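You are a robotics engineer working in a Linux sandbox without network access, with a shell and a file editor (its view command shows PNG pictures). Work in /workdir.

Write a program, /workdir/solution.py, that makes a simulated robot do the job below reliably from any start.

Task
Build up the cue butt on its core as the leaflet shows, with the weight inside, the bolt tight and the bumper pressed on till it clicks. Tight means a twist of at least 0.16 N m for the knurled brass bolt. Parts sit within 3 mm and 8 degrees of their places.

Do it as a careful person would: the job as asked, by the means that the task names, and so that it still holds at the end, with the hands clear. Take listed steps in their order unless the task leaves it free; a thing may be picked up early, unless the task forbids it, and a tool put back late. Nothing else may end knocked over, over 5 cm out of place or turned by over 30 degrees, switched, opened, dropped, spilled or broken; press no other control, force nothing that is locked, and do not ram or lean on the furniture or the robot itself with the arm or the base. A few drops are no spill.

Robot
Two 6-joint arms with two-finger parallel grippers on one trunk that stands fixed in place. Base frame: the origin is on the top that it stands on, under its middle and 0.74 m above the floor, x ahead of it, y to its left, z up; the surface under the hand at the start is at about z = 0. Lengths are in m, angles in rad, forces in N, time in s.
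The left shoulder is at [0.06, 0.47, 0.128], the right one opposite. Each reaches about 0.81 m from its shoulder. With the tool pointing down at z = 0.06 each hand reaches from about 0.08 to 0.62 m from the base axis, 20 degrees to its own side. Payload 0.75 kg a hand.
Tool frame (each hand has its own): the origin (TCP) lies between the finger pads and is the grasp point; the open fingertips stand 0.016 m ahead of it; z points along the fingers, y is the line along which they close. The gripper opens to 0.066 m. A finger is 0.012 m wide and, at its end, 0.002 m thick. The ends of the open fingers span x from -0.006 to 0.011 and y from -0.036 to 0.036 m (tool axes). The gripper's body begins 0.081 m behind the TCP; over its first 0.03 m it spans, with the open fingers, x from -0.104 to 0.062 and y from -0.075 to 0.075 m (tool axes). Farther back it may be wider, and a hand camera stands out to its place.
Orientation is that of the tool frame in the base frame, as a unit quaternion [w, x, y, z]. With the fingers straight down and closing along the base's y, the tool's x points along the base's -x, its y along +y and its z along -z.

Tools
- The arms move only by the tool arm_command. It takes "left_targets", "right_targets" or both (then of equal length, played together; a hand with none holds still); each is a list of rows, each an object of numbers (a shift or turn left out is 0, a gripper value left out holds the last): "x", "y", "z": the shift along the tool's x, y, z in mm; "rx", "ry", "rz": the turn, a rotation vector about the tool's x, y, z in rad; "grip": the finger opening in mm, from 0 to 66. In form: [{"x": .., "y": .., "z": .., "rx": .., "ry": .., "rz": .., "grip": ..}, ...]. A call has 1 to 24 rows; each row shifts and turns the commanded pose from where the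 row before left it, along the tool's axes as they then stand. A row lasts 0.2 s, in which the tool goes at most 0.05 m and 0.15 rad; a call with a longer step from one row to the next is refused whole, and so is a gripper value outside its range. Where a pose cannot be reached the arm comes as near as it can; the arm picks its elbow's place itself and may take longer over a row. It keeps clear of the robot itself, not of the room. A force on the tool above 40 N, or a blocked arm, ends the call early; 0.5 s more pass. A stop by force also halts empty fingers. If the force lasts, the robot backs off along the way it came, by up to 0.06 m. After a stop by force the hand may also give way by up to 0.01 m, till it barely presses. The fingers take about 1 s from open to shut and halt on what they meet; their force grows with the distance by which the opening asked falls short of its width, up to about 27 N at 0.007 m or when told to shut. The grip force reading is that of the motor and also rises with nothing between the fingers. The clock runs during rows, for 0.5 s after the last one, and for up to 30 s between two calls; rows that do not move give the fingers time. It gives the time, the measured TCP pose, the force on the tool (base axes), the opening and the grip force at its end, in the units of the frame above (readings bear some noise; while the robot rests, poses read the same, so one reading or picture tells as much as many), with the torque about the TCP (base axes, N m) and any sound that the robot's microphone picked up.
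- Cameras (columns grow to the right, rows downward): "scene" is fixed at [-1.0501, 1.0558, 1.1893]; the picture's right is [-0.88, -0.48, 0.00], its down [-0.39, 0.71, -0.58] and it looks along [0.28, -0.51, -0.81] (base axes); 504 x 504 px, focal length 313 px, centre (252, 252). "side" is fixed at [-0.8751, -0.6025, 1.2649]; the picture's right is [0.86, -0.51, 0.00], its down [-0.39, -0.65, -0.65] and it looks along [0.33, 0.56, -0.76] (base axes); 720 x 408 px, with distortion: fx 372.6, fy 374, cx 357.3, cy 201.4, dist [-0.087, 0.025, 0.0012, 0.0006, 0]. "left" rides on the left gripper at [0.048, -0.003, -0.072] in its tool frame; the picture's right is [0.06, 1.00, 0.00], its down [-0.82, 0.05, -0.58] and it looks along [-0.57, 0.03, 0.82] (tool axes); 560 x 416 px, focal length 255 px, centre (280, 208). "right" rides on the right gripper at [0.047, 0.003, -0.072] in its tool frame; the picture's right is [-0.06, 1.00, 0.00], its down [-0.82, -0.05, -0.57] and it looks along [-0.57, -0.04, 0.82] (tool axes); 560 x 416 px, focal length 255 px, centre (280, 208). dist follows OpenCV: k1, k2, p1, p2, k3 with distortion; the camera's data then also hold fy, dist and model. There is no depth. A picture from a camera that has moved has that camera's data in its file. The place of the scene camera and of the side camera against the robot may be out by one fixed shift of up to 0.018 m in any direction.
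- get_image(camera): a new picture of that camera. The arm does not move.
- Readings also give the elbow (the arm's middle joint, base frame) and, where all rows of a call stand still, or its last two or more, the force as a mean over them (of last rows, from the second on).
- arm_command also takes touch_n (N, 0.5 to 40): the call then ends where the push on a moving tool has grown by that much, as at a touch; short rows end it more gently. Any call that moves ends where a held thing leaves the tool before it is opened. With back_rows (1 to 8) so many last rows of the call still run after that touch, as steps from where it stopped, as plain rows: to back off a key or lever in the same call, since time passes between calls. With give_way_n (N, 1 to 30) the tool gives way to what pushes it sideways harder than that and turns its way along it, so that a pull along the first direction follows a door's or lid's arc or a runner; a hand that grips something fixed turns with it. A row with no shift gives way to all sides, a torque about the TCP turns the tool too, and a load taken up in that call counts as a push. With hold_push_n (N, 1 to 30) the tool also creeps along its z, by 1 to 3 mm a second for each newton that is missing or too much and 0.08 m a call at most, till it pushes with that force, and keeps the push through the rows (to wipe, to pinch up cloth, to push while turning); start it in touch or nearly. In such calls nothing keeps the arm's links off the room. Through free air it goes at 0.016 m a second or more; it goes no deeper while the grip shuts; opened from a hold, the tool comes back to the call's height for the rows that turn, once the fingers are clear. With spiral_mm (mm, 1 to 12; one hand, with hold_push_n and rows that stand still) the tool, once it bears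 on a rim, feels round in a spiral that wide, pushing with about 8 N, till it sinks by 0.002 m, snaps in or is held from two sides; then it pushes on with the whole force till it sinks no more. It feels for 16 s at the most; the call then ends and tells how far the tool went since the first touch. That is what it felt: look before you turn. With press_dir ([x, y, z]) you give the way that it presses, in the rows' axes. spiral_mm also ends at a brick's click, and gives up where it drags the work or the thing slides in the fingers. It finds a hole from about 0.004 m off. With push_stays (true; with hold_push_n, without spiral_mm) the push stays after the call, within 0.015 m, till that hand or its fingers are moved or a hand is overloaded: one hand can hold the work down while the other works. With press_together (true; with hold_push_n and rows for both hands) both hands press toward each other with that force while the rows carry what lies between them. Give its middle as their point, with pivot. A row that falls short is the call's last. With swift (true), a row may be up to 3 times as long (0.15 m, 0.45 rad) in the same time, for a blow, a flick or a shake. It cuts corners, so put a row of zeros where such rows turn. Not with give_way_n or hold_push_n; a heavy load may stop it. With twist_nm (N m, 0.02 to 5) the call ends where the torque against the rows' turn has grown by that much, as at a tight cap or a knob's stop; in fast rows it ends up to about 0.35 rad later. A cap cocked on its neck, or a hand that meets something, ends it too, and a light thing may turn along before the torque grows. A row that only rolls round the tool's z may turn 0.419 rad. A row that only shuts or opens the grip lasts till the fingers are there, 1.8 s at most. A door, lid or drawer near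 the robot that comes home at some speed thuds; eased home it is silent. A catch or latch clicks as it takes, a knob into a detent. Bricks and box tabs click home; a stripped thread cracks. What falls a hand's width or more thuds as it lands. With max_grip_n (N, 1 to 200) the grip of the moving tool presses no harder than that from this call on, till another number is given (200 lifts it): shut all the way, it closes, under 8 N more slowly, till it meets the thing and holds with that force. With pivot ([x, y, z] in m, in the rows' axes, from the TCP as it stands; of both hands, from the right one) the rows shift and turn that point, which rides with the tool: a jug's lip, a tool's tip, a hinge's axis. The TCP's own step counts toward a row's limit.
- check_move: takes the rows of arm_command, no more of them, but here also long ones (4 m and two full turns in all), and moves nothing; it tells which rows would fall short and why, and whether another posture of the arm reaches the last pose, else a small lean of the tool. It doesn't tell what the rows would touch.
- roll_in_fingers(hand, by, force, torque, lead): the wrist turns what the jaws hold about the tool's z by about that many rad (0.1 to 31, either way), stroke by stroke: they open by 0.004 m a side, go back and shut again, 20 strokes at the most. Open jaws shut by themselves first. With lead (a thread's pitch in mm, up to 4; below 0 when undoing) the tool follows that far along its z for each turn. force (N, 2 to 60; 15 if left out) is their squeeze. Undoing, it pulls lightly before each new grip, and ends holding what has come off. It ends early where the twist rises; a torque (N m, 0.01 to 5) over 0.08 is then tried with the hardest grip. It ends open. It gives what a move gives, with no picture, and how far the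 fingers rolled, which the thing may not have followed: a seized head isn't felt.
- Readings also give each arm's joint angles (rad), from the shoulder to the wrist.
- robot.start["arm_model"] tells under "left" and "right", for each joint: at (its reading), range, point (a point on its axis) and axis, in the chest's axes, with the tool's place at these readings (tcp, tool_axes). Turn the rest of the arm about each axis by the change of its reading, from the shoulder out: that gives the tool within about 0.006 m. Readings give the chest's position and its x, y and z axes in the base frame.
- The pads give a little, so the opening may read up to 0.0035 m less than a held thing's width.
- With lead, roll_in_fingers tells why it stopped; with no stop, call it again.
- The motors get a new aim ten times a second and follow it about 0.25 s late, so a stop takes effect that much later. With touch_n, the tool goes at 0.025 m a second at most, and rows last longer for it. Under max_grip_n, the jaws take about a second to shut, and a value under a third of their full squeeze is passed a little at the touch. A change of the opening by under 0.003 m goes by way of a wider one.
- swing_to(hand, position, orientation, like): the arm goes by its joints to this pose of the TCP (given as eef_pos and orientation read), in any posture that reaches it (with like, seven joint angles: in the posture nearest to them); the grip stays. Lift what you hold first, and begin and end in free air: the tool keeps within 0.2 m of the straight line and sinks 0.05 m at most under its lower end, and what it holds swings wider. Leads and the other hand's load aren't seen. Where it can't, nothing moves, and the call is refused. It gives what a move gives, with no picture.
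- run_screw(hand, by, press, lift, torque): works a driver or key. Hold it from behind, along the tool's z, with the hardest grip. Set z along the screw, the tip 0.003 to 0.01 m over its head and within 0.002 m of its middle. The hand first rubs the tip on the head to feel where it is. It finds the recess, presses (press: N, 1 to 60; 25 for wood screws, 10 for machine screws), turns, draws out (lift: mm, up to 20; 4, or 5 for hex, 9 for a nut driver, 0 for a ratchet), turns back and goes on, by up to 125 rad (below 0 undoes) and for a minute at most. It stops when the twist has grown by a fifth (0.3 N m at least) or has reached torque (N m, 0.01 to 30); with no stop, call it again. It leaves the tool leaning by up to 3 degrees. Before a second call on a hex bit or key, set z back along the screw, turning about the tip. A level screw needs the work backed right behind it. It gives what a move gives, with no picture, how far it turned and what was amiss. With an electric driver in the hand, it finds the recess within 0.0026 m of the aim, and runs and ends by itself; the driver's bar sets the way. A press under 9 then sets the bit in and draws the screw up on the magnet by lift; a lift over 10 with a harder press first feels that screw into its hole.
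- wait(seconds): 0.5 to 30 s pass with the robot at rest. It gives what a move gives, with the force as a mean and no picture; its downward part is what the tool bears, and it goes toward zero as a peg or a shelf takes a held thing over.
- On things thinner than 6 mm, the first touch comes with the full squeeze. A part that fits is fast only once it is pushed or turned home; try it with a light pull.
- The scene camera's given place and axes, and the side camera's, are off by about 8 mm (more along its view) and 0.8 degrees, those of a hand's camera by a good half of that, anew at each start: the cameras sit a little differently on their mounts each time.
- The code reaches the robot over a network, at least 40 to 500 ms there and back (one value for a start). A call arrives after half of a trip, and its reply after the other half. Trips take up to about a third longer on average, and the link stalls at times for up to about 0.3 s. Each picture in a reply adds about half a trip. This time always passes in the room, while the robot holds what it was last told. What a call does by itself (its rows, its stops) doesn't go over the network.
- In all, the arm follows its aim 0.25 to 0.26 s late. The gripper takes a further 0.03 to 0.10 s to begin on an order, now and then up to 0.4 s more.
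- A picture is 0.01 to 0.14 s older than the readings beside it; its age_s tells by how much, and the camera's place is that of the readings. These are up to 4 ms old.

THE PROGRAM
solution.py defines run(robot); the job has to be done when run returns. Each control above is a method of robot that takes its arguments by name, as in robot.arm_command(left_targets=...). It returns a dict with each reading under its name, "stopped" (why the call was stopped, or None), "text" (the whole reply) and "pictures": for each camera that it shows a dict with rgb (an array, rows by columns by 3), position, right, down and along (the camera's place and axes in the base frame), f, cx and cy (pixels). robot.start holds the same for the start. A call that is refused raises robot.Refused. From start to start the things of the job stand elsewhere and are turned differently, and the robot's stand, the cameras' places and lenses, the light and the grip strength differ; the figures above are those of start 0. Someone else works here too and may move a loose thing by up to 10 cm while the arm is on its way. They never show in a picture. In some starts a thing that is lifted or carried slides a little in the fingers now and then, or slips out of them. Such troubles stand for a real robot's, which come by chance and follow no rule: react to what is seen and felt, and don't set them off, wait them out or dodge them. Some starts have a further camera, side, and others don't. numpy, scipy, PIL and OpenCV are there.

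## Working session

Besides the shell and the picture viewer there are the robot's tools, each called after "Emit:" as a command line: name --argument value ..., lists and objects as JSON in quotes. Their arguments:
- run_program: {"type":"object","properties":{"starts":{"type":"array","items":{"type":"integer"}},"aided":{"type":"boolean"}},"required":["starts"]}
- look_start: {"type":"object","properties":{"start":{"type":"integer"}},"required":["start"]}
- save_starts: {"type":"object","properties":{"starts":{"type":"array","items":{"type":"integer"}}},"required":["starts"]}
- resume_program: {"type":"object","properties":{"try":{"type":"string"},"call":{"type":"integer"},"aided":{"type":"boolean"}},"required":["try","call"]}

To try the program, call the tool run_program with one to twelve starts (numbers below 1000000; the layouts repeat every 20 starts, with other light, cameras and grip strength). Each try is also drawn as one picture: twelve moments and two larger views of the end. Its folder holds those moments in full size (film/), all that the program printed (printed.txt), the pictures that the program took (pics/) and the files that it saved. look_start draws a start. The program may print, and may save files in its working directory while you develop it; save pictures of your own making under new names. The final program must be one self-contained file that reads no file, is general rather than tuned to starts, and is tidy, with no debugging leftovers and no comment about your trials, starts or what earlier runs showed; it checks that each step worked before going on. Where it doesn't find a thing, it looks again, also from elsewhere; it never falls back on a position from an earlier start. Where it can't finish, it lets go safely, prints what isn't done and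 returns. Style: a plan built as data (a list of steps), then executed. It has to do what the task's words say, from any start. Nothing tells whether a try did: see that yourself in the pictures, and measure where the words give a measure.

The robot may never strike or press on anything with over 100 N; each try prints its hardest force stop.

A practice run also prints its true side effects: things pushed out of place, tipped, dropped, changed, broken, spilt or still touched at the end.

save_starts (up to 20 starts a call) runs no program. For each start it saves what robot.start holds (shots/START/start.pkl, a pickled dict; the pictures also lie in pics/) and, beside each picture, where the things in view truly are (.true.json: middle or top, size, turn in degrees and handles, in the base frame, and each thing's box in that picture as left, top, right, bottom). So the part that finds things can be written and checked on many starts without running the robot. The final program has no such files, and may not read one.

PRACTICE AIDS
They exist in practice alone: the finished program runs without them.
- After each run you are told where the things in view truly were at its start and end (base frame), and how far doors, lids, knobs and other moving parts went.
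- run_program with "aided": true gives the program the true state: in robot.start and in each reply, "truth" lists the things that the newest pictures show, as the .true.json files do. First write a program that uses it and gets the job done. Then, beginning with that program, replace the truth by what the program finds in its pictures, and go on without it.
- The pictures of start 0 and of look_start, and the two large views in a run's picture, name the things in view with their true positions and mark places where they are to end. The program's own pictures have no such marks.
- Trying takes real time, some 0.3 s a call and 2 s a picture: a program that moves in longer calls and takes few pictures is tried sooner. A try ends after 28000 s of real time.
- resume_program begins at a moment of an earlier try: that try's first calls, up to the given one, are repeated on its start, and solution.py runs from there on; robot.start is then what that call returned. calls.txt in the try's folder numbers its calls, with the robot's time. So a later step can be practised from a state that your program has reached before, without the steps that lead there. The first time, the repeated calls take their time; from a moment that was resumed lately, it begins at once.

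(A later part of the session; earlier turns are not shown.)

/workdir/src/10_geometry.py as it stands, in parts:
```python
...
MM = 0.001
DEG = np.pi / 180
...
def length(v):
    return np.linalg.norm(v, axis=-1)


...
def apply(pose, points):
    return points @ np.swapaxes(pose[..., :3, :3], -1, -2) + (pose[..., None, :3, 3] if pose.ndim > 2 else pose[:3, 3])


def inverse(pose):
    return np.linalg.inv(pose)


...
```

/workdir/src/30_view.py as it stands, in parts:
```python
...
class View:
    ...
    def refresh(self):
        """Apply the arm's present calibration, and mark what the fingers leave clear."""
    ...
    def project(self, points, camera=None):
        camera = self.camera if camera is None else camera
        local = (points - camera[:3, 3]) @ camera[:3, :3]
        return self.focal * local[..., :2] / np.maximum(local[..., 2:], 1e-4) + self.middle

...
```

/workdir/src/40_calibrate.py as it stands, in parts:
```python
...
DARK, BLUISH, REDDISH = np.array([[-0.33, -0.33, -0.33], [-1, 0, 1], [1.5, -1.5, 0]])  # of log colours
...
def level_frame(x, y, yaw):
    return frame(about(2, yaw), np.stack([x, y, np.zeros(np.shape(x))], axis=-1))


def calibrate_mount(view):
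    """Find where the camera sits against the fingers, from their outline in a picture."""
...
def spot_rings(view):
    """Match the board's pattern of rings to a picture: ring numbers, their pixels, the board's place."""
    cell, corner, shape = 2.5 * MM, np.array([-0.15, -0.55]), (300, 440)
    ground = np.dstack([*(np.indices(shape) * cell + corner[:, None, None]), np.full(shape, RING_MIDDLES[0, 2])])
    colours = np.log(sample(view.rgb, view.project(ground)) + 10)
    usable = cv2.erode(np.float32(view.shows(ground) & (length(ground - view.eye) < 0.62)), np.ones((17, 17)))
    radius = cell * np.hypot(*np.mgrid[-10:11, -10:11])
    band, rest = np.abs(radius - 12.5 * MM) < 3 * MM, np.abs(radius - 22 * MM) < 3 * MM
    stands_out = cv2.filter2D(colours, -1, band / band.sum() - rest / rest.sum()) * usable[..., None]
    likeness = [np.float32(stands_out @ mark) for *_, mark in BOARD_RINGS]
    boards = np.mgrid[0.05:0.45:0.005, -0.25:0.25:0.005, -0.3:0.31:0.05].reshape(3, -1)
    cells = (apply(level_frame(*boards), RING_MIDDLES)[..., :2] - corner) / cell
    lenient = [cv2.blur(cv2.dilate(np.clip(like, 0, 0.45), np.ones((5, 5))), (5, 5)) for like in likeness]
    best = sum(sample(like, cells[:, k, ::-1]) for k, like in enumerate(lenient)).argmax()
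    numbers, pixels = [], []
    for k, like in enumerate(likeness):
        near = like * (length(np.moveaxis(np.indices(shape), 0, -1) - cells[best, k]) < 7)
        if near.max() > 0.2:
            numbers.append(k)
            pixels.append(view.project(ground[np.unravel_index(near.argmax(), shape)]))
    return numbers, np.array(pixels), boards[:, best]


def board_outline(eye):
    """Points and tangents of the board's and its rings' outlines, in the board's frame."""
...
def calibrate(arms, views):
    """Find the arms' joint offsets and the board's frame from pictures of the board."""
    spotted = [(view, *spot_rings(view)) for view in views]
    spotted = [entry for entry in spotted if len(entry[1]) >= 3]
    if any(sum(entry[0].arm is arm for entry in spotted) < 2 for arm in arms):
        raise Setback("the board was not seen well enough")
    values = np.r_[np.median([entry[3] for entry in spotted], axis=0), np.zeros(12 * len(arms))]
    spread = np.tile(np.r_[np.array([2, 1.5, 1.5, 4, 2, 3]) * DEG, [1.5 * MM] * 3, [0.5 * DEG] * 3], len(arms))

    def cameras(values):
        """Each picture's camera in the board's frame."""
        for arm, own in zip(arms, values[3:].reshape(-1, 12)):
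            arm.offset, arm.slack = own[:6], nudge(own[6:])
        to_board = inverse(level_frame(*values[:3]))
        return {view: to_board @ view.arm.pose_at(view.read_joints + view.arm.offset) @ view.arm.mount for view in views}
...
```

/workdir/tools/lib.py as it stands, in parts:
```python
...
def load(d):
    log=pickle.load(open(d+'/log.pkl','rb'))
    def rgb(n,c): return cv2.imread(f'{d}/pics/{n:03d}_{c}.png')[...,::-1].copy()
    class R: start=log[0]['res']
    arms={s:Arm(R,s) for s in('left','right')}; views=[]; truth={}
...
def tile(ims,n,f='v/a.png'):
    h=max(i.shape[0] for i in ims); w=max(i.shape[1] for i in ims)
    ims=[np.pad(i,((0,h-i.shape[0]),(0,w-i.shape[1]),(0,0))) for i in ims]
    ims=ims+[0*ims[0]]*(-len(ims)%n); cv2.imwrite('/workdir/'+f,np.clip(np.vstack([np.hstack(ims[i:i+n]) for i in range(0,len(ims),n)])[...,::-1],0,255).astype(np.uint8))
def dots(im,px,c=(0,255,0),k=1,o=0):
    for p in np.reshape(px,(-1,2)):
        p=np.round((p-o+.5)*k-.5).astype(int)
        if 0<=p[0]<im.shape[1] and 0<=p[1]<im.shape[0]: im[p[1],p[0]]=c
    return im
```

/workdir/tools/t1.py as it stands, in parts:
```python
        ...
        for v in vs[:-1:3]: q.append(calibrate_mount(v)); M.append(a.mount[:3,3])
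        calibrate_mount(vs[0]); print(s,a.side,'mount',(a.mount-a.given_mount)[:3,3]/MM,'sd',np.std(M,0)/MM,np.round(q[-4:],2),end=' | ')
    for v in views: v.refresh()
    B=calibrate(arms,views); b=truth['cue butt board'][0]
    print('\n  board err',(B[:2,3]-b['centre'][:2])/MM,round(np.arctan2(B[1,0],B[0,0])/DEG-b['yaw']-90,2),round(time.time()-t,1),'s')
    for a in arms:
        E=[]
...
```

```bash
cd /workdir; python - <<'E'
s=open('tools/lib.py').read()
s=s.replace("""    def rgb(n,c): return cv2.imread(f'{d}/pics/{n:03d}_{c}.png')[...,::-1].copy()
""","""    files={c:iter(sorted(glob.glob(f'{d}/pics/*_{c}.png'),key=lambda f:int(os.path.basename(f).split('_')[0]))) for c in('left','right')}
    def rgb(n,c): return cv2.imread(next(files[c]))[...,::-1].copy()
""")
open('tools/lib.py','w').write(s)
E
python tools/t1.py 0 1 3 4 5 6 7 8 9 10
```

```text
0 left mount [-0.86 -2.8   3.47] sd [0.09 0.15 0.03] [1.   1.   0.97 1.  ] | 0 right mount [ 6.23  6.52 -2.93] sd [0.08 0.37 0.07] [1.   1.   0.98 0.99] | 
  board err [1.07 2.91] 0.62 10.4 s
   [ 0.48  0.47 -0.4   0.29  1.18 -2.48] [ 1.25  0.72 -1.42] [ 0.28  0.05 -0.07] 10 rms [0.86 1.74 1.49] [0.33 0.17 0.07]
   [ 1.78  0.37 -0.42 -3.05 -1.62 -3.02] [0.54 0.48 0.11] [-0.02  0.07 -0.08] 11 rms [1.51 1.36 1.74] [0.22 0.29 0.07]
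1 left mount [-6.15 -3.94  9.11] sd [0.03 0.1  0.05] [1.   1.   0.95 1.  ] | 1 right mount [ 5.44  1.01 -6.39] sd [0.03 0.24 0.12] [1.   1.   1.   0.99] | Traceback (most recent call last):
  File "/workdir/tools/t1.py", line 10, in <module>
    B=calibrate(arms,views); b=truth['cue butt board'][0]
  File "/workdir/src/40_calibrate.py", line 133, in calibrate
    raise Setback("the pictures of the board do not agree")
lib.Setback: the pictures of the board do not agree
```

```bash
cd /workdir; cat > tools/t2.py <<'E'
from lib import *
s=sys.argv[1]
log,arms,views,truth=load(f'runs/006_start{s}')
for a in arms: calibrate_mount([v for v in views if v.arm is a][0])
for v in views: v.refresh()
sp=[spot_rings(v) for v in views]
try: B=calibrate(arms,views)
except Setback as e: print(e); b=truth['cue butt board'][0]; B=level_frame(*b['centre'][:2],(b['yaw']+90)*DEG)
print(truth['cue butt board'][0]['centre'],[a.offset/DEG for a in arms])
ims=[]
for v,(k,px,b) in zip(views,sp):
    print(v.arm.side[0],v.tag,k,b,length(v.project(apply(B,RING_MIDDLES[k]))-px) if k else '')
    im=v.rgb*(.6+.4*v.clear[...,None]); P,T=board_outline(apply(inverse(B),v.eye)); dots(im,v.project(apply(B,P)))
    for p in px: cv2.circle(im,tuple(map(int,p)),4,(255,0,255),2)
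    ims.append(im)
tile([ims[int(i)] for i in sys.argv[2:]] or ims[:6],3)
E
python tools/t2.py 1 1 3 6 8 16 20
```

```text
the pictures of the board do not agree
[0.168, -0.06, 0.013] [array([-0.26, -0.24,  0.48,  1.8 , -1.31,  2.61]), array([-1.18,  0.49, -0.8 ,  3.56, -0.44,  0.31])]
r None [1, 3, 5] [ 0.4  -0.02  0.  ] [341.45 267.55 336.93]
l None [2] [0.44 0.07 0.  ] [585.03]
l ('survey', 0) [2] [ 0.43 -0.01 -0.25] [515.98]
l ('survey', 1) [2, 3, 4] [ 0.4   0.09 -0.15] [356.18 408.32 459.1 ]
l ('survey', 2) [4, 5] [ 0.27  0.09 -0.1 ] [195.37 240.89]
l ('survey', 3) [0, 3, 4, 6, 7] [ 0.17 -0.04  0.05] [6.31 4.7  7.19 2.66 3.65]
l ('survey', 4) [0, 1, 3, 4, 5, 6, 7] [ 0.17 -0.03  0.05] [3.28 2.44 2.9  4.17 2.41 4.03 3.47]
l ('survey', 5) [0, 1, 2, 3, 4, 5, 6] [ 0.17 -0.06  0.05] [4.73 2.03 5.11 2.99 7.75 3.42 4.35]
l ('survey', 6) [1, 3, 5] [0.39 0.05 0.1 ] [121.15 118.84 108.73]
l ('survey', 7) [1, 5] [0.21 0.21 0.2 ] [86.39 76.53]
l ('survey', 8) [0, 1, 2, 4, 6, 7] [ 0.15 -0.07  0.  ] [1.75 0.81 2.11 4.13 2.61 2.84]
l ('survey', 9) [0, 1, 3, 4, 5] [ 0.45  0.04 -0.3 ] [471.61 257.54 203.78 611.9  230.1 ]
l ('survey', 10) [0, 3] [ 0.4   0.15 -0.15] [367.17 429.72]
l ('half', 0) [2] [ 0.36 -0.09 -0.05] [205.61]
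r ('survey', 0) [1, 3, 5] [ 0.39 -0.02  0.05] [431.25 309.92 426.89]
r ('survey', 1) [0, 1, 2, 3, 5] [ 0.44  0.   -0.15] [338.7  315.79 266.87 236.32 319.2 ]
r ('survey', 2) [1, 2, 3, 6] [ 0.19 -0.08  0.  ] [7.47 3.71 4.76 2.44]
r ('survey', 3) [0, 1, 2, 3, 4, 5, 6, 7] [ 0.19 -0.07  0.  ] [2.86 3.25 2.09 2.87 3.74 1.03 2.87 4.29]
r ('survey', 4) [1, 3, 4, 5] [ 0.2  -0.05  0.  ] [3.07 3.3  0.85 1.21]
r ('survey', 5) [0, 2, 4, 6, 7] [ 0.2  -0.08  0.05] [2.74 2.69 2.64 3.02 2.32]
r ('survey', 6) [1, 2, 3, 5] [ 0.18 -0.09  0.  ] [4.09 2.85 3.59 4.65]
r ('survey', 7) [1, 3, 5] [ 0.36 -0.02  0.2 ] [132.05 121.39 148.7 ]
r ('survey', 8) [0, 1, 2, 5] [ 0.22 -0.23 -0.25] [ 65.09  89.04  94.89 110.33]
r ('survey', 9) [0, 3, 4] [0.34 0.08 0.25] [176.01 320.38 151.07]
r ('survey', 10) [0, 2] [ 0.29 -0.15 -0.3 ] [183.42 184.62]
r ('half', 0) [0, 1, 5, 7] [ 0.23 -0.24 -0.3 ] [174.19 107.39 109.11 250.95]
```

View /workdir/v/a.png

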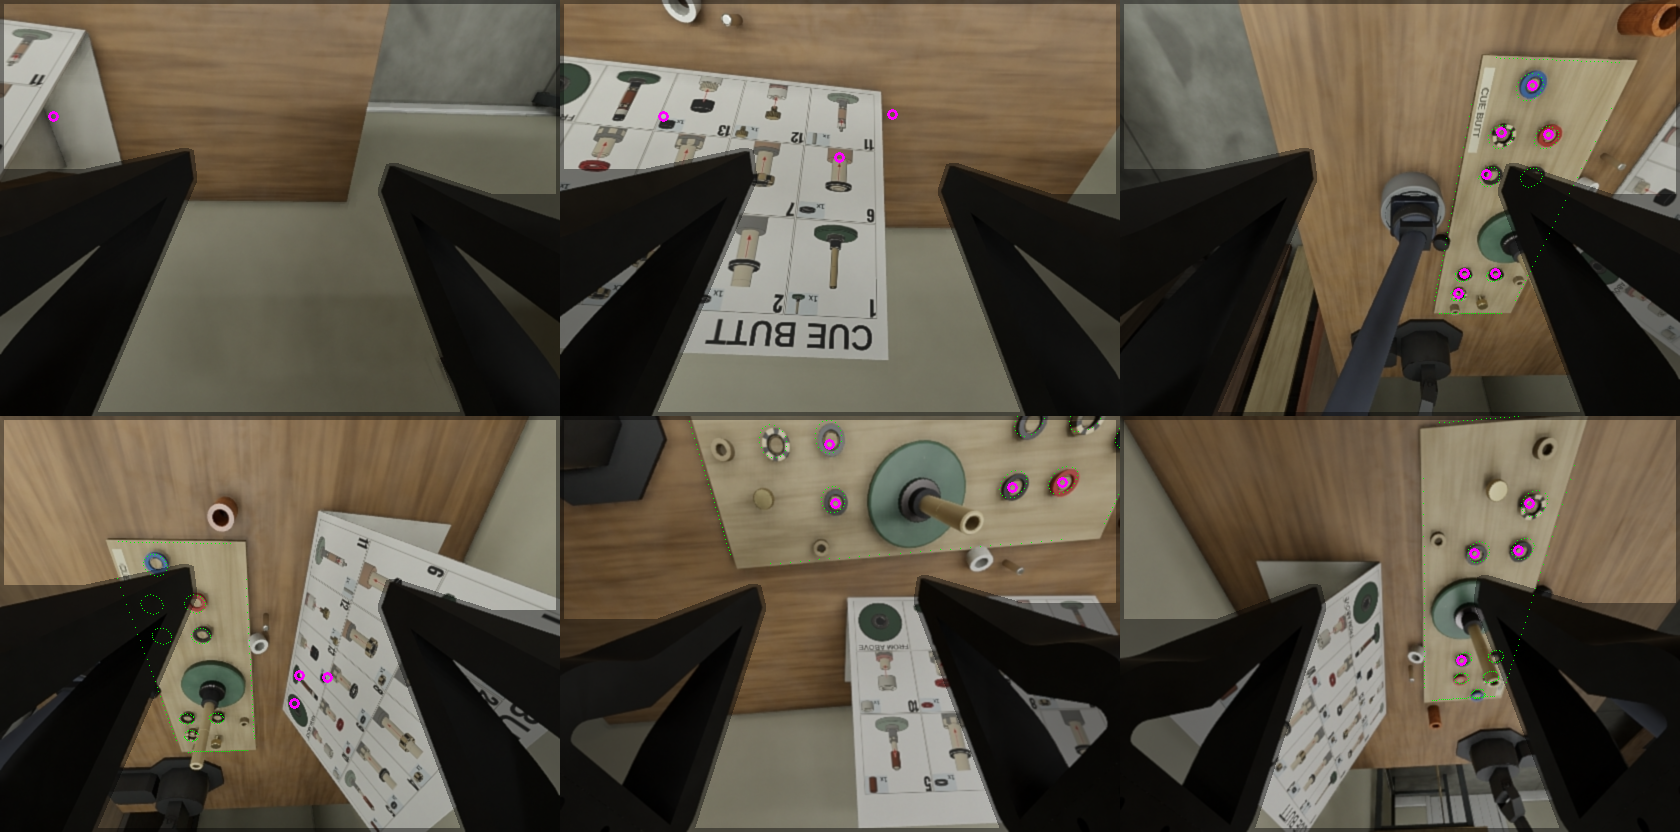

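```bash
cd /workdir; python - <<'E'
s=open('src/40_calibrate.py').read()
s=s.replace("""    stands_out = cv2.filter2D(colours, -1, band / band.sum() - rest / rest.sum()) * usable[..., None]
""","""    band, rest = (cv2.filter2D(colours, -1, kernel / kernel.sum()) for kernel in (band, rest))
    stands_out = (band - rest) * (usable * (rest @ BLUISH < -0.24) * (rest @ REDDISH < 0.3))[..., None]
""")
s=s.replace("""    spotted = [entry for entry in spotted if len(entry[1]) >= 3]
""","""    board = max(spotted, key=lambda entry: len(entry[1]))[3]
    spotted = [entry for entry in spotted if len(entry[1]) >= 3 and length((entry[3] - board) * [1, 1, 0.2]) < 0.085]
""")
s=s.replace("np.r_[np.median([entry[3] for entry in spotted], axis=0), np.zeros","np.r_[board, np.zeros")
open('src/40_calibrate.py','w').write(s)
s=open('tools/t1.py').read()
s=s.replace("calibrate_mount(vs[0]); print(s,a.side,'mount',(a.mount-a.given_mount)[:3,3]/MM,'sd',np.std(M,0)/MM,np.round(q[-4:],2),end=' | ')","calibrate_mount(vs[0]); print(s,a.side,'sd',np.std(M,0)/MM,round(min(q),2),end=' | ')").replace("'\\n  board err'","'board err'")
open('tools/t1.py','w').write(s)
E
python tools/t1.py 0 1 3 4 5 > v/o1 2>&1 & python tools/t1.py 6 7 8 9 10 > v/o2 2>&1; wait; cat v/o1 v/o2
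```

```text
0 left sd [0.09 0.15 0.03] 0.97 | 0 right sd [0.08 0.37 0.07] 0.97 | board err [1.07 2.91] 0.62 18.6 s
   [ 0.47  0.47 -0.4   0.29  1.18 -2.48] [ 1.27  0.73 -1.42] [ 0.28  0.04 -0.07] 10 rms [0.87 1.76 1.51] [0.33 0.18 0.07]
   [ 1.78  0.38 -0.42 -3.05 -1.62 -3.02] [0.56 0.47 0.09] [-0.02  0.06 -0.08] 11 rms [1.53 1.38 1.78] [0.22 0.29 0.07]
1 left sd [0.03 0.1  0.05] 0.95 | 1 right sd [0.03 0.24 0.12] 0.95 | board err [3.2  3.18] 0.07 13.5 s
   [-0.24 -0.27  0.53  1.8  -1.33  2.62] [ 0.97  0.52 -0.21] [0.14 0.25 0.07] 6 rms [0.91 1.28 1.46] [0.16 0.18 0.1 ]
   [-1.14 -0.05 -0.22  3.5  -0.8   0.31] [ 0.9   0.2  -0.37] [-0.12 -0.03  0.01] 9 rms [1.49 1.32 0.69] [0.2  0.26 0.08]
3 left sd [0.07 0.37 0.14] 0.83 | 3 right sd [0.04 0.11 0.05] 0.83 | board err [5.06 1.09] -0.51 12.2 s
   [-1.12  0.2  -0.62  2.24 -1.95  0.78] [1.04 0.76 0.63] [0.25 0.12 0.02] 9 rms [1.37 1.2  0.78] [0.26 0.34 0.09]
   [-1.45 -0.37 -0.01  2.74  0.2  -1.71] [ 1.51 -0.66  0.63] [-0.32 -0.22 -0.05] 7 rms [1.18 1.63 3.47] [0.23 0.26 0.06]
4 left sd [0.03 0.17 0.06] 0.92 | 4 right sd [0.04 0.13 0.08] 0.92 | board err [1.18 0.69] 0.12 16.2 s
   [-1.2  -0.27  0.23  3.19 -0.72 -2.19] [-0.75  0.74 -0.15] [ 0.22  0.3  -0.06] 9 rms [2.55 1.58 1.18] [0.28 0.55 0.1 ]
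   [ 1.09  0.89 -0.64 -2.17 -0.74 -2.3 ] [ 2.06  0.78 -0.52] [ 0.23 -0.31 -0.06] 10 rms [1.56 0.95 2.05] [0.2  0.25 0.14]
5 left sd [0.04 0.13 0.05] 0.94 | 5 right sd [0.09 0.28 0.05] 0.92 | board err [4.3  0.37] -0.83 8.1 s
   [-0.38 -0.58  0.6   0.41 -2.53 -2.28] [1.53 0.35 0.09] [ 0.14  0.02 -0.06] 10 rms [0.97 1.14 1.69] [0.15 0.21 0.08]
   [-1.18 -0.11  0.09  2.04  0.12 -3.33] [ 1.39  0.17 -0.85] [-0.25  0.02 -0.09] 10 rms [1.32 1.04 1.  ] [0.14 0.21 0.12]
6 left sd [0.14 0.12 0.07] 0.95 | 6 right sd [0.06 0.13 0.06] 0.95 | board err [-2.09  0.93] 0.34 19.0 s
   [ 0.22 -0.07  0.28  1.37  1.64 -1.57] [-0.19 -0.58 -0.73] [ 0.24 -0.15 -0.04] 9 rms [1.35 1.48 0.89] [0.27 0.31 0.08]
   [ 0.55  0.01  0.07 -0.16 -1.28  1.34] [ 0.52 -0.47 -2.01] [-0.16  0.04  0.04] 6 rms [0.58 1.17 2.35] [0.19 0.21 0.06]
7 left sd [0.06 0.16 0.02] 0.9 | 7 right sd [0.11 0.09 0.07] 0.9 | board err [-1.7   1.14] -0.47 14.2 s
   [-1.41  0.29 -0.38  2.64 -0.54 -3.  ] [1.25 0.43 0.02] [ 0.08 -0.03 -0.08] 9 rms [1.39 0.81 1.06] [0.19 0.28 0.12]
   [ 0.51  0.91 -0.71 -2.11  1.01  0.66] [-0.17  0.84 -1.38] [-0.28  0.31  0.02] 6 rms [2.81 3.14 3.28] [0.34 0.53 0.21]
8 left sd [0.04 0.06 0.03] 0.93 | 8 right sd [0.03 0.06 0.03] 0.93 | board err [4.24 0.23] 0.11 12.3 s
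   [ 0.2  -0.07 -0.54  0.01 -0.22 -1.78] [ 2.03 -0.71  1.86] [ 0.36  0.03 -0.05] 11 rms [0.9  0.87 0.8 ] [0.16 0.19 0.03]
   [ 1.95  0.89 -0.73 -4.87 -2.1   5.06] [ 1.35  0.16 -0.74] [-0.25  0.27  0.14] 11 rms [2.78 2.19 1.96] [0.37 0.58 0.12]
9 left sd [0.03 0.17 0.05] 0.92 | 9 right sd [0.09 0.18 0.07] 0.92 | board err [ 0.36 -0.63] -0.44 16.8 s
   [-0.88  0.05 -0.69  1.23 -0.27  0.34] [1.41 0.73 1.21] [0.4  0.26 0.01] 9 rms [0.7  2.47 1.12] [0.51 0.15 0.16]
   [ 0.76  0.36 -0.73 -2.87  1.6   0.35] [ 0.77  0.74 -1.1 ] [ 0.32 -0.1   0.01] 6 rms [0.72 1.69 2.54] [0.35 0.23 0.08]
10 left sd [0.02 0.06 0.03] 0.98 | 10 right sd [0.04 0.06 0.02] 0.95 | board err [4.1  6.58] 0.78 9.1 s
   [-0.26  0.52 -0.24  2.64 -0.1  -0.25] [ 1.6   1.34 -0.33] [ 0.38  0.11 -0.01] 12 rms [2.89 2.7  1.99] [0.53 0.65 0.1 ]
   [ 0.52  0.23 -0.56  0.65 -2.19  2.57] [1.18 0.52 0.08] [-0.19 -0.04  0.07] 11 rms [1.13 1.13 0.91] [0.21 0.23 0.06]
```

```bash
cd /workdir; python - <<'E'
import pickle,cv2,numpy as np
ims=[]
for s in (2,3,7,12,15,19):
    st=pickle.load(open(f'shots/{s}/start.pkl','rb')); p=st['pictures']['scene']; im=p['rgb']
    R=np.array([p['right'],p['down'],p['along']]); c=R@(np.array([.1,-.1,0])-p['position']); u,v=(c[:2]/c[2]*p['f']+252).astype(int)
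    im=np.pad(im,((150,150),(150,150),(0,0)))[v:v+260,u+10:u+290]; im=cv2.resize(im,None,fx=2,fy=2,interpolation=cv2.INTER_CUBIC); cv2.putText(im,str(s),(5,20),0,.7,(255,0,0),2); ims.append(im[...,::-1]); print(s,p['position'],st['pictures']['side']['position'])
cv2.imwrite('v/a.png',np.vstack([np.hstack(ims[i:i+3]) for i in(0,3)]))
E
```

```text
2 [-1.137   1.0474  1.1101] [-0.3448 -0.7752  1.1121]
3 [ 0.247  -1.0264  0.4629] [-0.4409 -0.6413  1.3945]
7 [-0.5332 -0.6869  1.1734] [-1.2503 -0.3869  1.1741]
12 [-0.6828 -0.6576  1.231 ] [-0.5466  1.4831  1.4883]
15 [-0.9268  0.9773  1.305 ] [-1.0481 -1.0376  1.1636]
19 [-0.7007 -0.5795  1.3492] [-1.0434  1.2657  1.0016]
```

View /workdir/v/a.png

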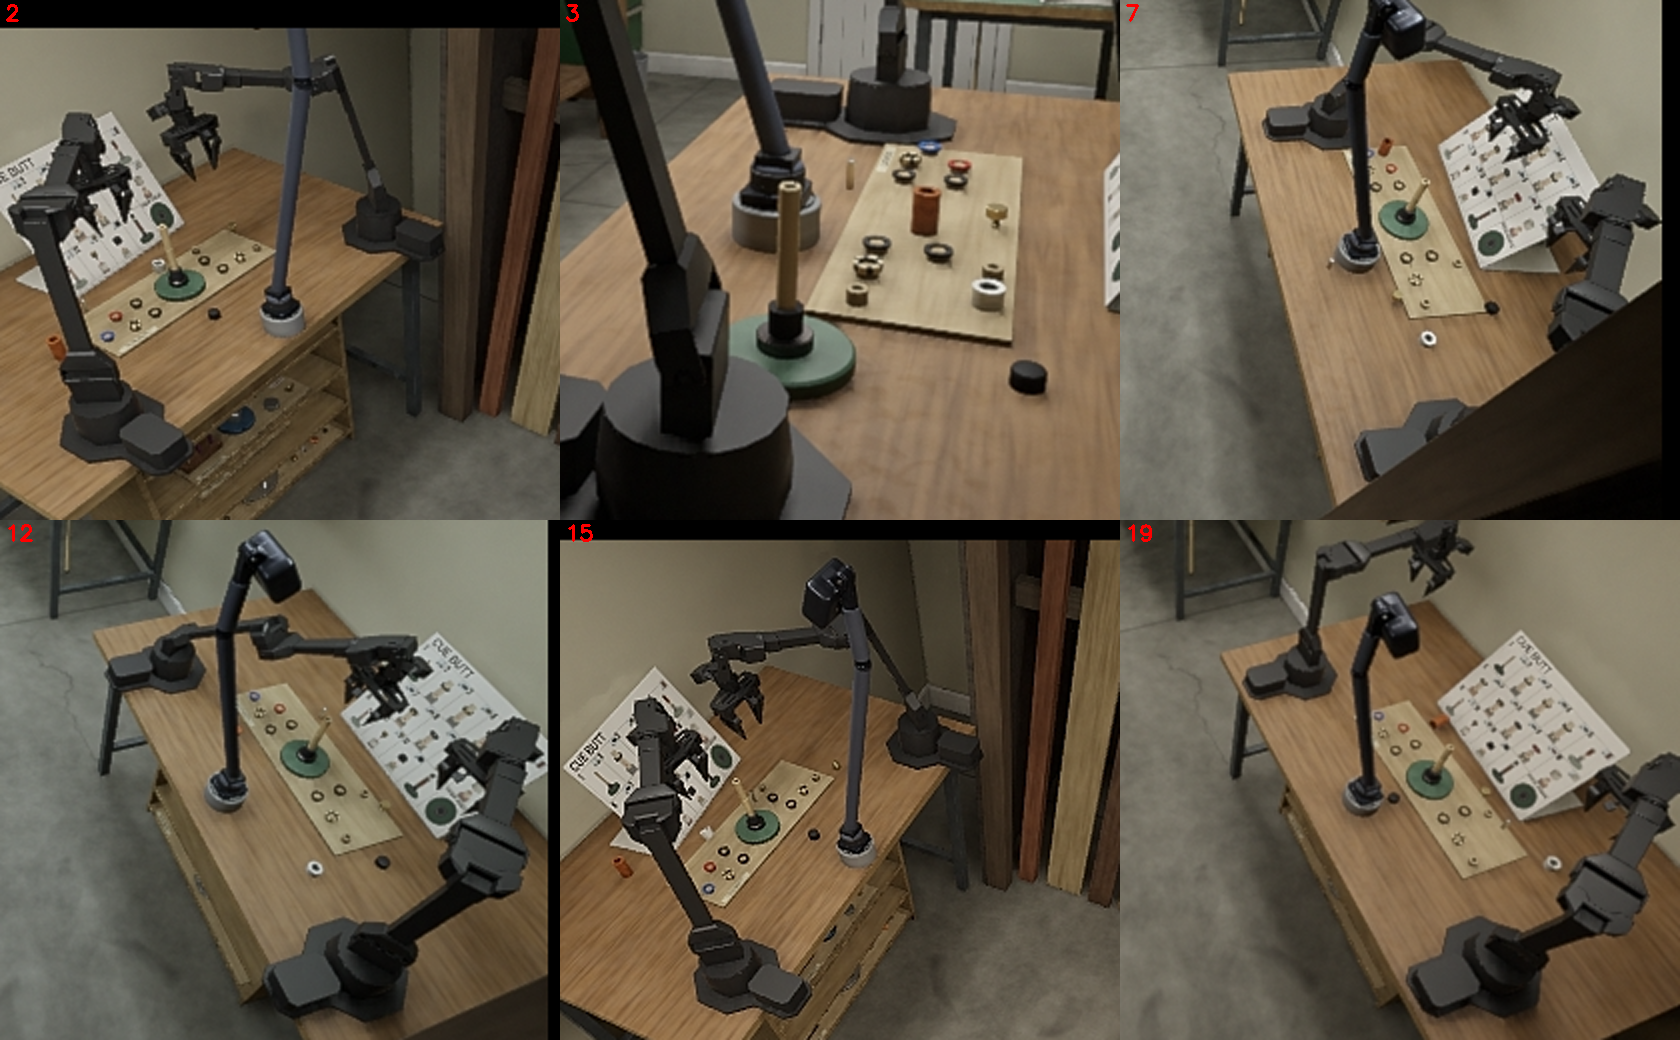

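```bash
cd /workdir; python - <<'E'
import pickle,cv2,numpy as np
np.set_printoptions(precision=3,suppress=True)
def ray(s,px):
    st=pickle.load(open(f'shots/{s}/start.pkl','rb')); p=st['pictures']['scene']
    R=np.array([p['right'],p['down'],p['along']]); c=R@(np.array([.1,-.1,0])-p['position']); u,v=(c[:2]/c[2]*p['f']+252).astype(int)
    q=np.array([px[0]/2+u+10-150,px[1]/2+v-150]); return np.array(p['position']),np.r_[(q-252)/p['f'],1]@R
def hit(s,px,ax=1,val=0):
    o,d=ray(s,px); return o+d*(val-o[ax])/d[ax]
for s,pts in((3,[(155,0),(135,0),(175,0),(208,155),(173,210),(260,210),(185,165),(245,165)]),(2,[(282,288),(302,78),(297,30)]),(15,[(295,310),(302,145),(288,90),(268,70)]),(12,[(232,255),(226,112),(245,50),(272,45)])):
    print(s,[hit(s,p) for p in pts])
print('rack',hit(2,(440,412),2,-.74),hit(2,(468,420),2,-.74),hit(15,(425,365),2,-.74))
import json
for s in range(20):
    t={o['name']:o for c in('scene','side','left','right') for o in (lambda j:j if isinstance(j,list) else j.get('things',j))(json.load(open(f'shots/{s}/pics/000_{c}.true.json')))}
    print(s,*[(np.array(t[k]['centre'][:2]),t[k]['yaw']) for k in('cue butt board','butt core holder','cue butt leaflet')],t['cue butt leaflet']['size'] if s<2 else '')
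E
```

```text
3 [array([-0.067,  0.   ,  0.284]), array([-0.09 ,  0.   ,  0.283]), array([-0.044,  0.   ,  0.286]), array([-0.005,  0.   ,  0.115]), array([-0.045,  0.   ,  0.044]), array([0.056, 0.   , 0.056]), array([-0.031,  0.   ,  0.1  ]), array([0.037, 0.   , 0.107])]
2 [array([-0.018,  0.   ,  0.135]), array([-0.174,  0.   ,  0.6  ]), array([-0.179,  0.   ,  0.673])]
15 [array([-0.036, -0.   ,  0.104]), array([-0.168,  0.   ,  0.57 ]), array([-0.162,  0.   ,  0.667]), array([-0.127,  0.   ,  0.693])]
12 [array([-0.014,  0.   ,  0.108]), array([-0.162,  0.   ,  0.58 ]), array([-0.164,  0.   ,  0.701]), array([-0.117,  0.   ,  0.701])]
rack [-0.02  -0.639 -0.74 ] [-0.13  -0.657 -0.74 ] [-0.073 -0.642 -0.74 ]
0 (array([ 0.273, -0.02 ]), -91.0) (array([ 0.197, -0.026]), -95.0) (array([ 0.54, -0.04]), -90.0) [0.42, 0.193, 0.265]Traceback (most recent call last):
  File "<stdin>", line 15, in <module>
KeyError: 'cue butt board'
```

```bash
cd /workdir; cat > tools/truths.py <<'E'
import json,glob,numpy as np
def truth_of(s):
    t={}
    for f in glob.glob(f'/workdir/shots/{s%20}/pics/000_*.true.json'):
        j=json.load(open(f)); j=j if isinstance(j,list) else j.get('things',j)
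        for o in j: t[o['name']]=o
    return t
if __name__=='__main__':
  np.set_printoptions(precision=3,suppress=True)
  for s in range(20):
    t=truth_of(s); f=lambda k:('%s %.2f %.2f'%(k.split()[-1][:4],*t[k]['centre'][:2])+(' T%d'%t[k]['tilt'] if t[k].get('tilt') else '')) if k in t else '?'
    print(s,'|'.join(f(k) for k in('cue butt board','butt core holder','cue butt leaflet','brown burl sleeve','white butt cap','steel balance weight','knurled brass bolt','rubber bumper')))
E
python tools/truths.py
```

```text
0 boar 0.27 -0.02|hold 0.20 -0.03|leaf 0.54 -0.04|slee 0.10 0.15|cap 0.43 -0.31|weig 0.29 -0.00|bolt 0.34 -0.12|bump 0.29 -0.18
1 ?|hold 0.19 -0.07|?|slee 0.24 0.25|cap 0.28 0.03 T21|weig 0.29 0.08|?|bump 0.06 -0.09 T21
2 boar 0.32 0.04|hold 0.30 0.04|leaf 0.60 0.03|slee 0.34 0.38|cap 0.41 0.01|weig 0.42 0.23|bolt 0.39 -0.24|bump 0.16 0.07
3 ?|hold 0.07 -0.27|leaf 0.45 0.13|slee 0.16 0.05|cap 0.24 -0.12|weig 0.05 0.18|bolt 0.24 0.09|bump 0.28 -0.24
4 boar 0.22 -0.01|hold 0.20 -0.01|leaf 0.47 0.11|slee 0.06 0.10|cap 0.32 -0.24 T25|weig 0.26 -0.35|bolt 0.30 -0.33|bump 0.35 -0.04 T169
5 ?|hold 0.21 -0.00|?|slee 0.14 0.25|cap 0.18 -0.35|weig 0.26 -0.31|?|bump 0.30 -0.38
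6 boar 0.17 0.08|hold 0.16 0.08|leaf 0.44 0.16|slee 0.17 0.38|cap 0.23 -0.18|weig 0.26 0.08|bolt 0.26 -0.10|bump 0.32 -0.15
7 boar 0.17 0.09|hold 0.15 0.09|leaf 0.42 0.13|slee 0.18 0.34|cap 0.09 -0.24|weig -0.07 -0.03|bolt 0.06 -0.12|bump 0.27 -0.17 T23
8 boar 0.32 0.04|hold 0.31 0.04|leaf 0.58 0.04|slee 0.39 0.34 T90|cap 0.09 -0.07|weig 0.14 0.09|bolt 0.40 -0.27|bump 0.39 -0.10
9 boar 0.17 0.09|hold 0.15 0.09|leaf 0.42 -0.03|slee 0.02 0.11|cap 0.14 -0.24|weig 0.27 0.14|bolt 0.24 0.08|bump 0.03 -0.19
10 boar 0.32 0.04|hold 0.26 0.05|leaf 0.56 -0.03|slee 0.40 0.01|cap 0.41 -0.21|weig 0.37 -0.27|bolt 0.38 -0.24 T62|bump 0.40 -0.16
11 boar 0.22 0.04|hold 0.20 0.03|leaf 0.49 0.07|slee 0.30 0.15|cap 0.01 -0.14|weig 0.27 -0.17|bolt 0.23 -0.28|bump 0.32 -0.05 T23
12 boar 0.27 0.04|hold 0.25 0.04|leaf 0.54 -0.05|slee 0.10 0.16|cap 0.10 -0.25|weig 0.39 0.17|bolt 0.36 -0.15|bump 0.27 -0.28
13 boar 0.32 0.04|hold 0.30 0.04|leaf 0.58 0.13|slee 0.14 0.05|cap 0.20 0.03|weig 0.44 0.00 T90|bolt 0.20 -0.12|bump 0.31 -0.28
14 boar 0.32 0.04|hold 0.30 0.04|leaf 0.59 0.01|slee 0.40 0.08|cap 0.34 -0.24 T25|weig 0.44 -0.13 T90|bolt 0.42 -0.21|bump 0.15 -0.24
15 boar 0.32 0.04|hold 0.30 0.04|leaf 0.60 0.04|slee 0.54 0.32|cap 0.42 0.12 T28|weig 0.38 -0.05|?|bump 0.15 -0.01
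16 boar 0.22 -0.06|hold 0.20 -0.06|leaf 0.50 -0.07|slee 0.35 0.02 T90|cap 0.11 -0.20 T26|?|bolt 0.28 -0.39|bump 0.29 -0.34 T24
17 boar 0.22 -0.01|hold 0.20 -0.01|leaf 0.49 0.04|slee 0.28 0.33|cap 0.06 -0.13|weig 0.15 -0.09|bolt 0.22 -0.32|bump 0.33 0.04 T18
18 boar 0.32 0.04|hold 0.30 0.04|leaf 0.56 0.04|slee 0.15 0.14|cap 0.19 -0.00|weig 0.11 -0.08|bolt 0.43 -0.19 T90|bump 0.45 -0.25
19 boar 0.22 -0.01|hold 0.20 -0.01|leaf 0.47 0.01|slee 0.35 0.15 T90|cap 0.35 -0.32|weig 0.30 -0.20|bolt 0.32 -0.09|bump 0.09 -0.03
```

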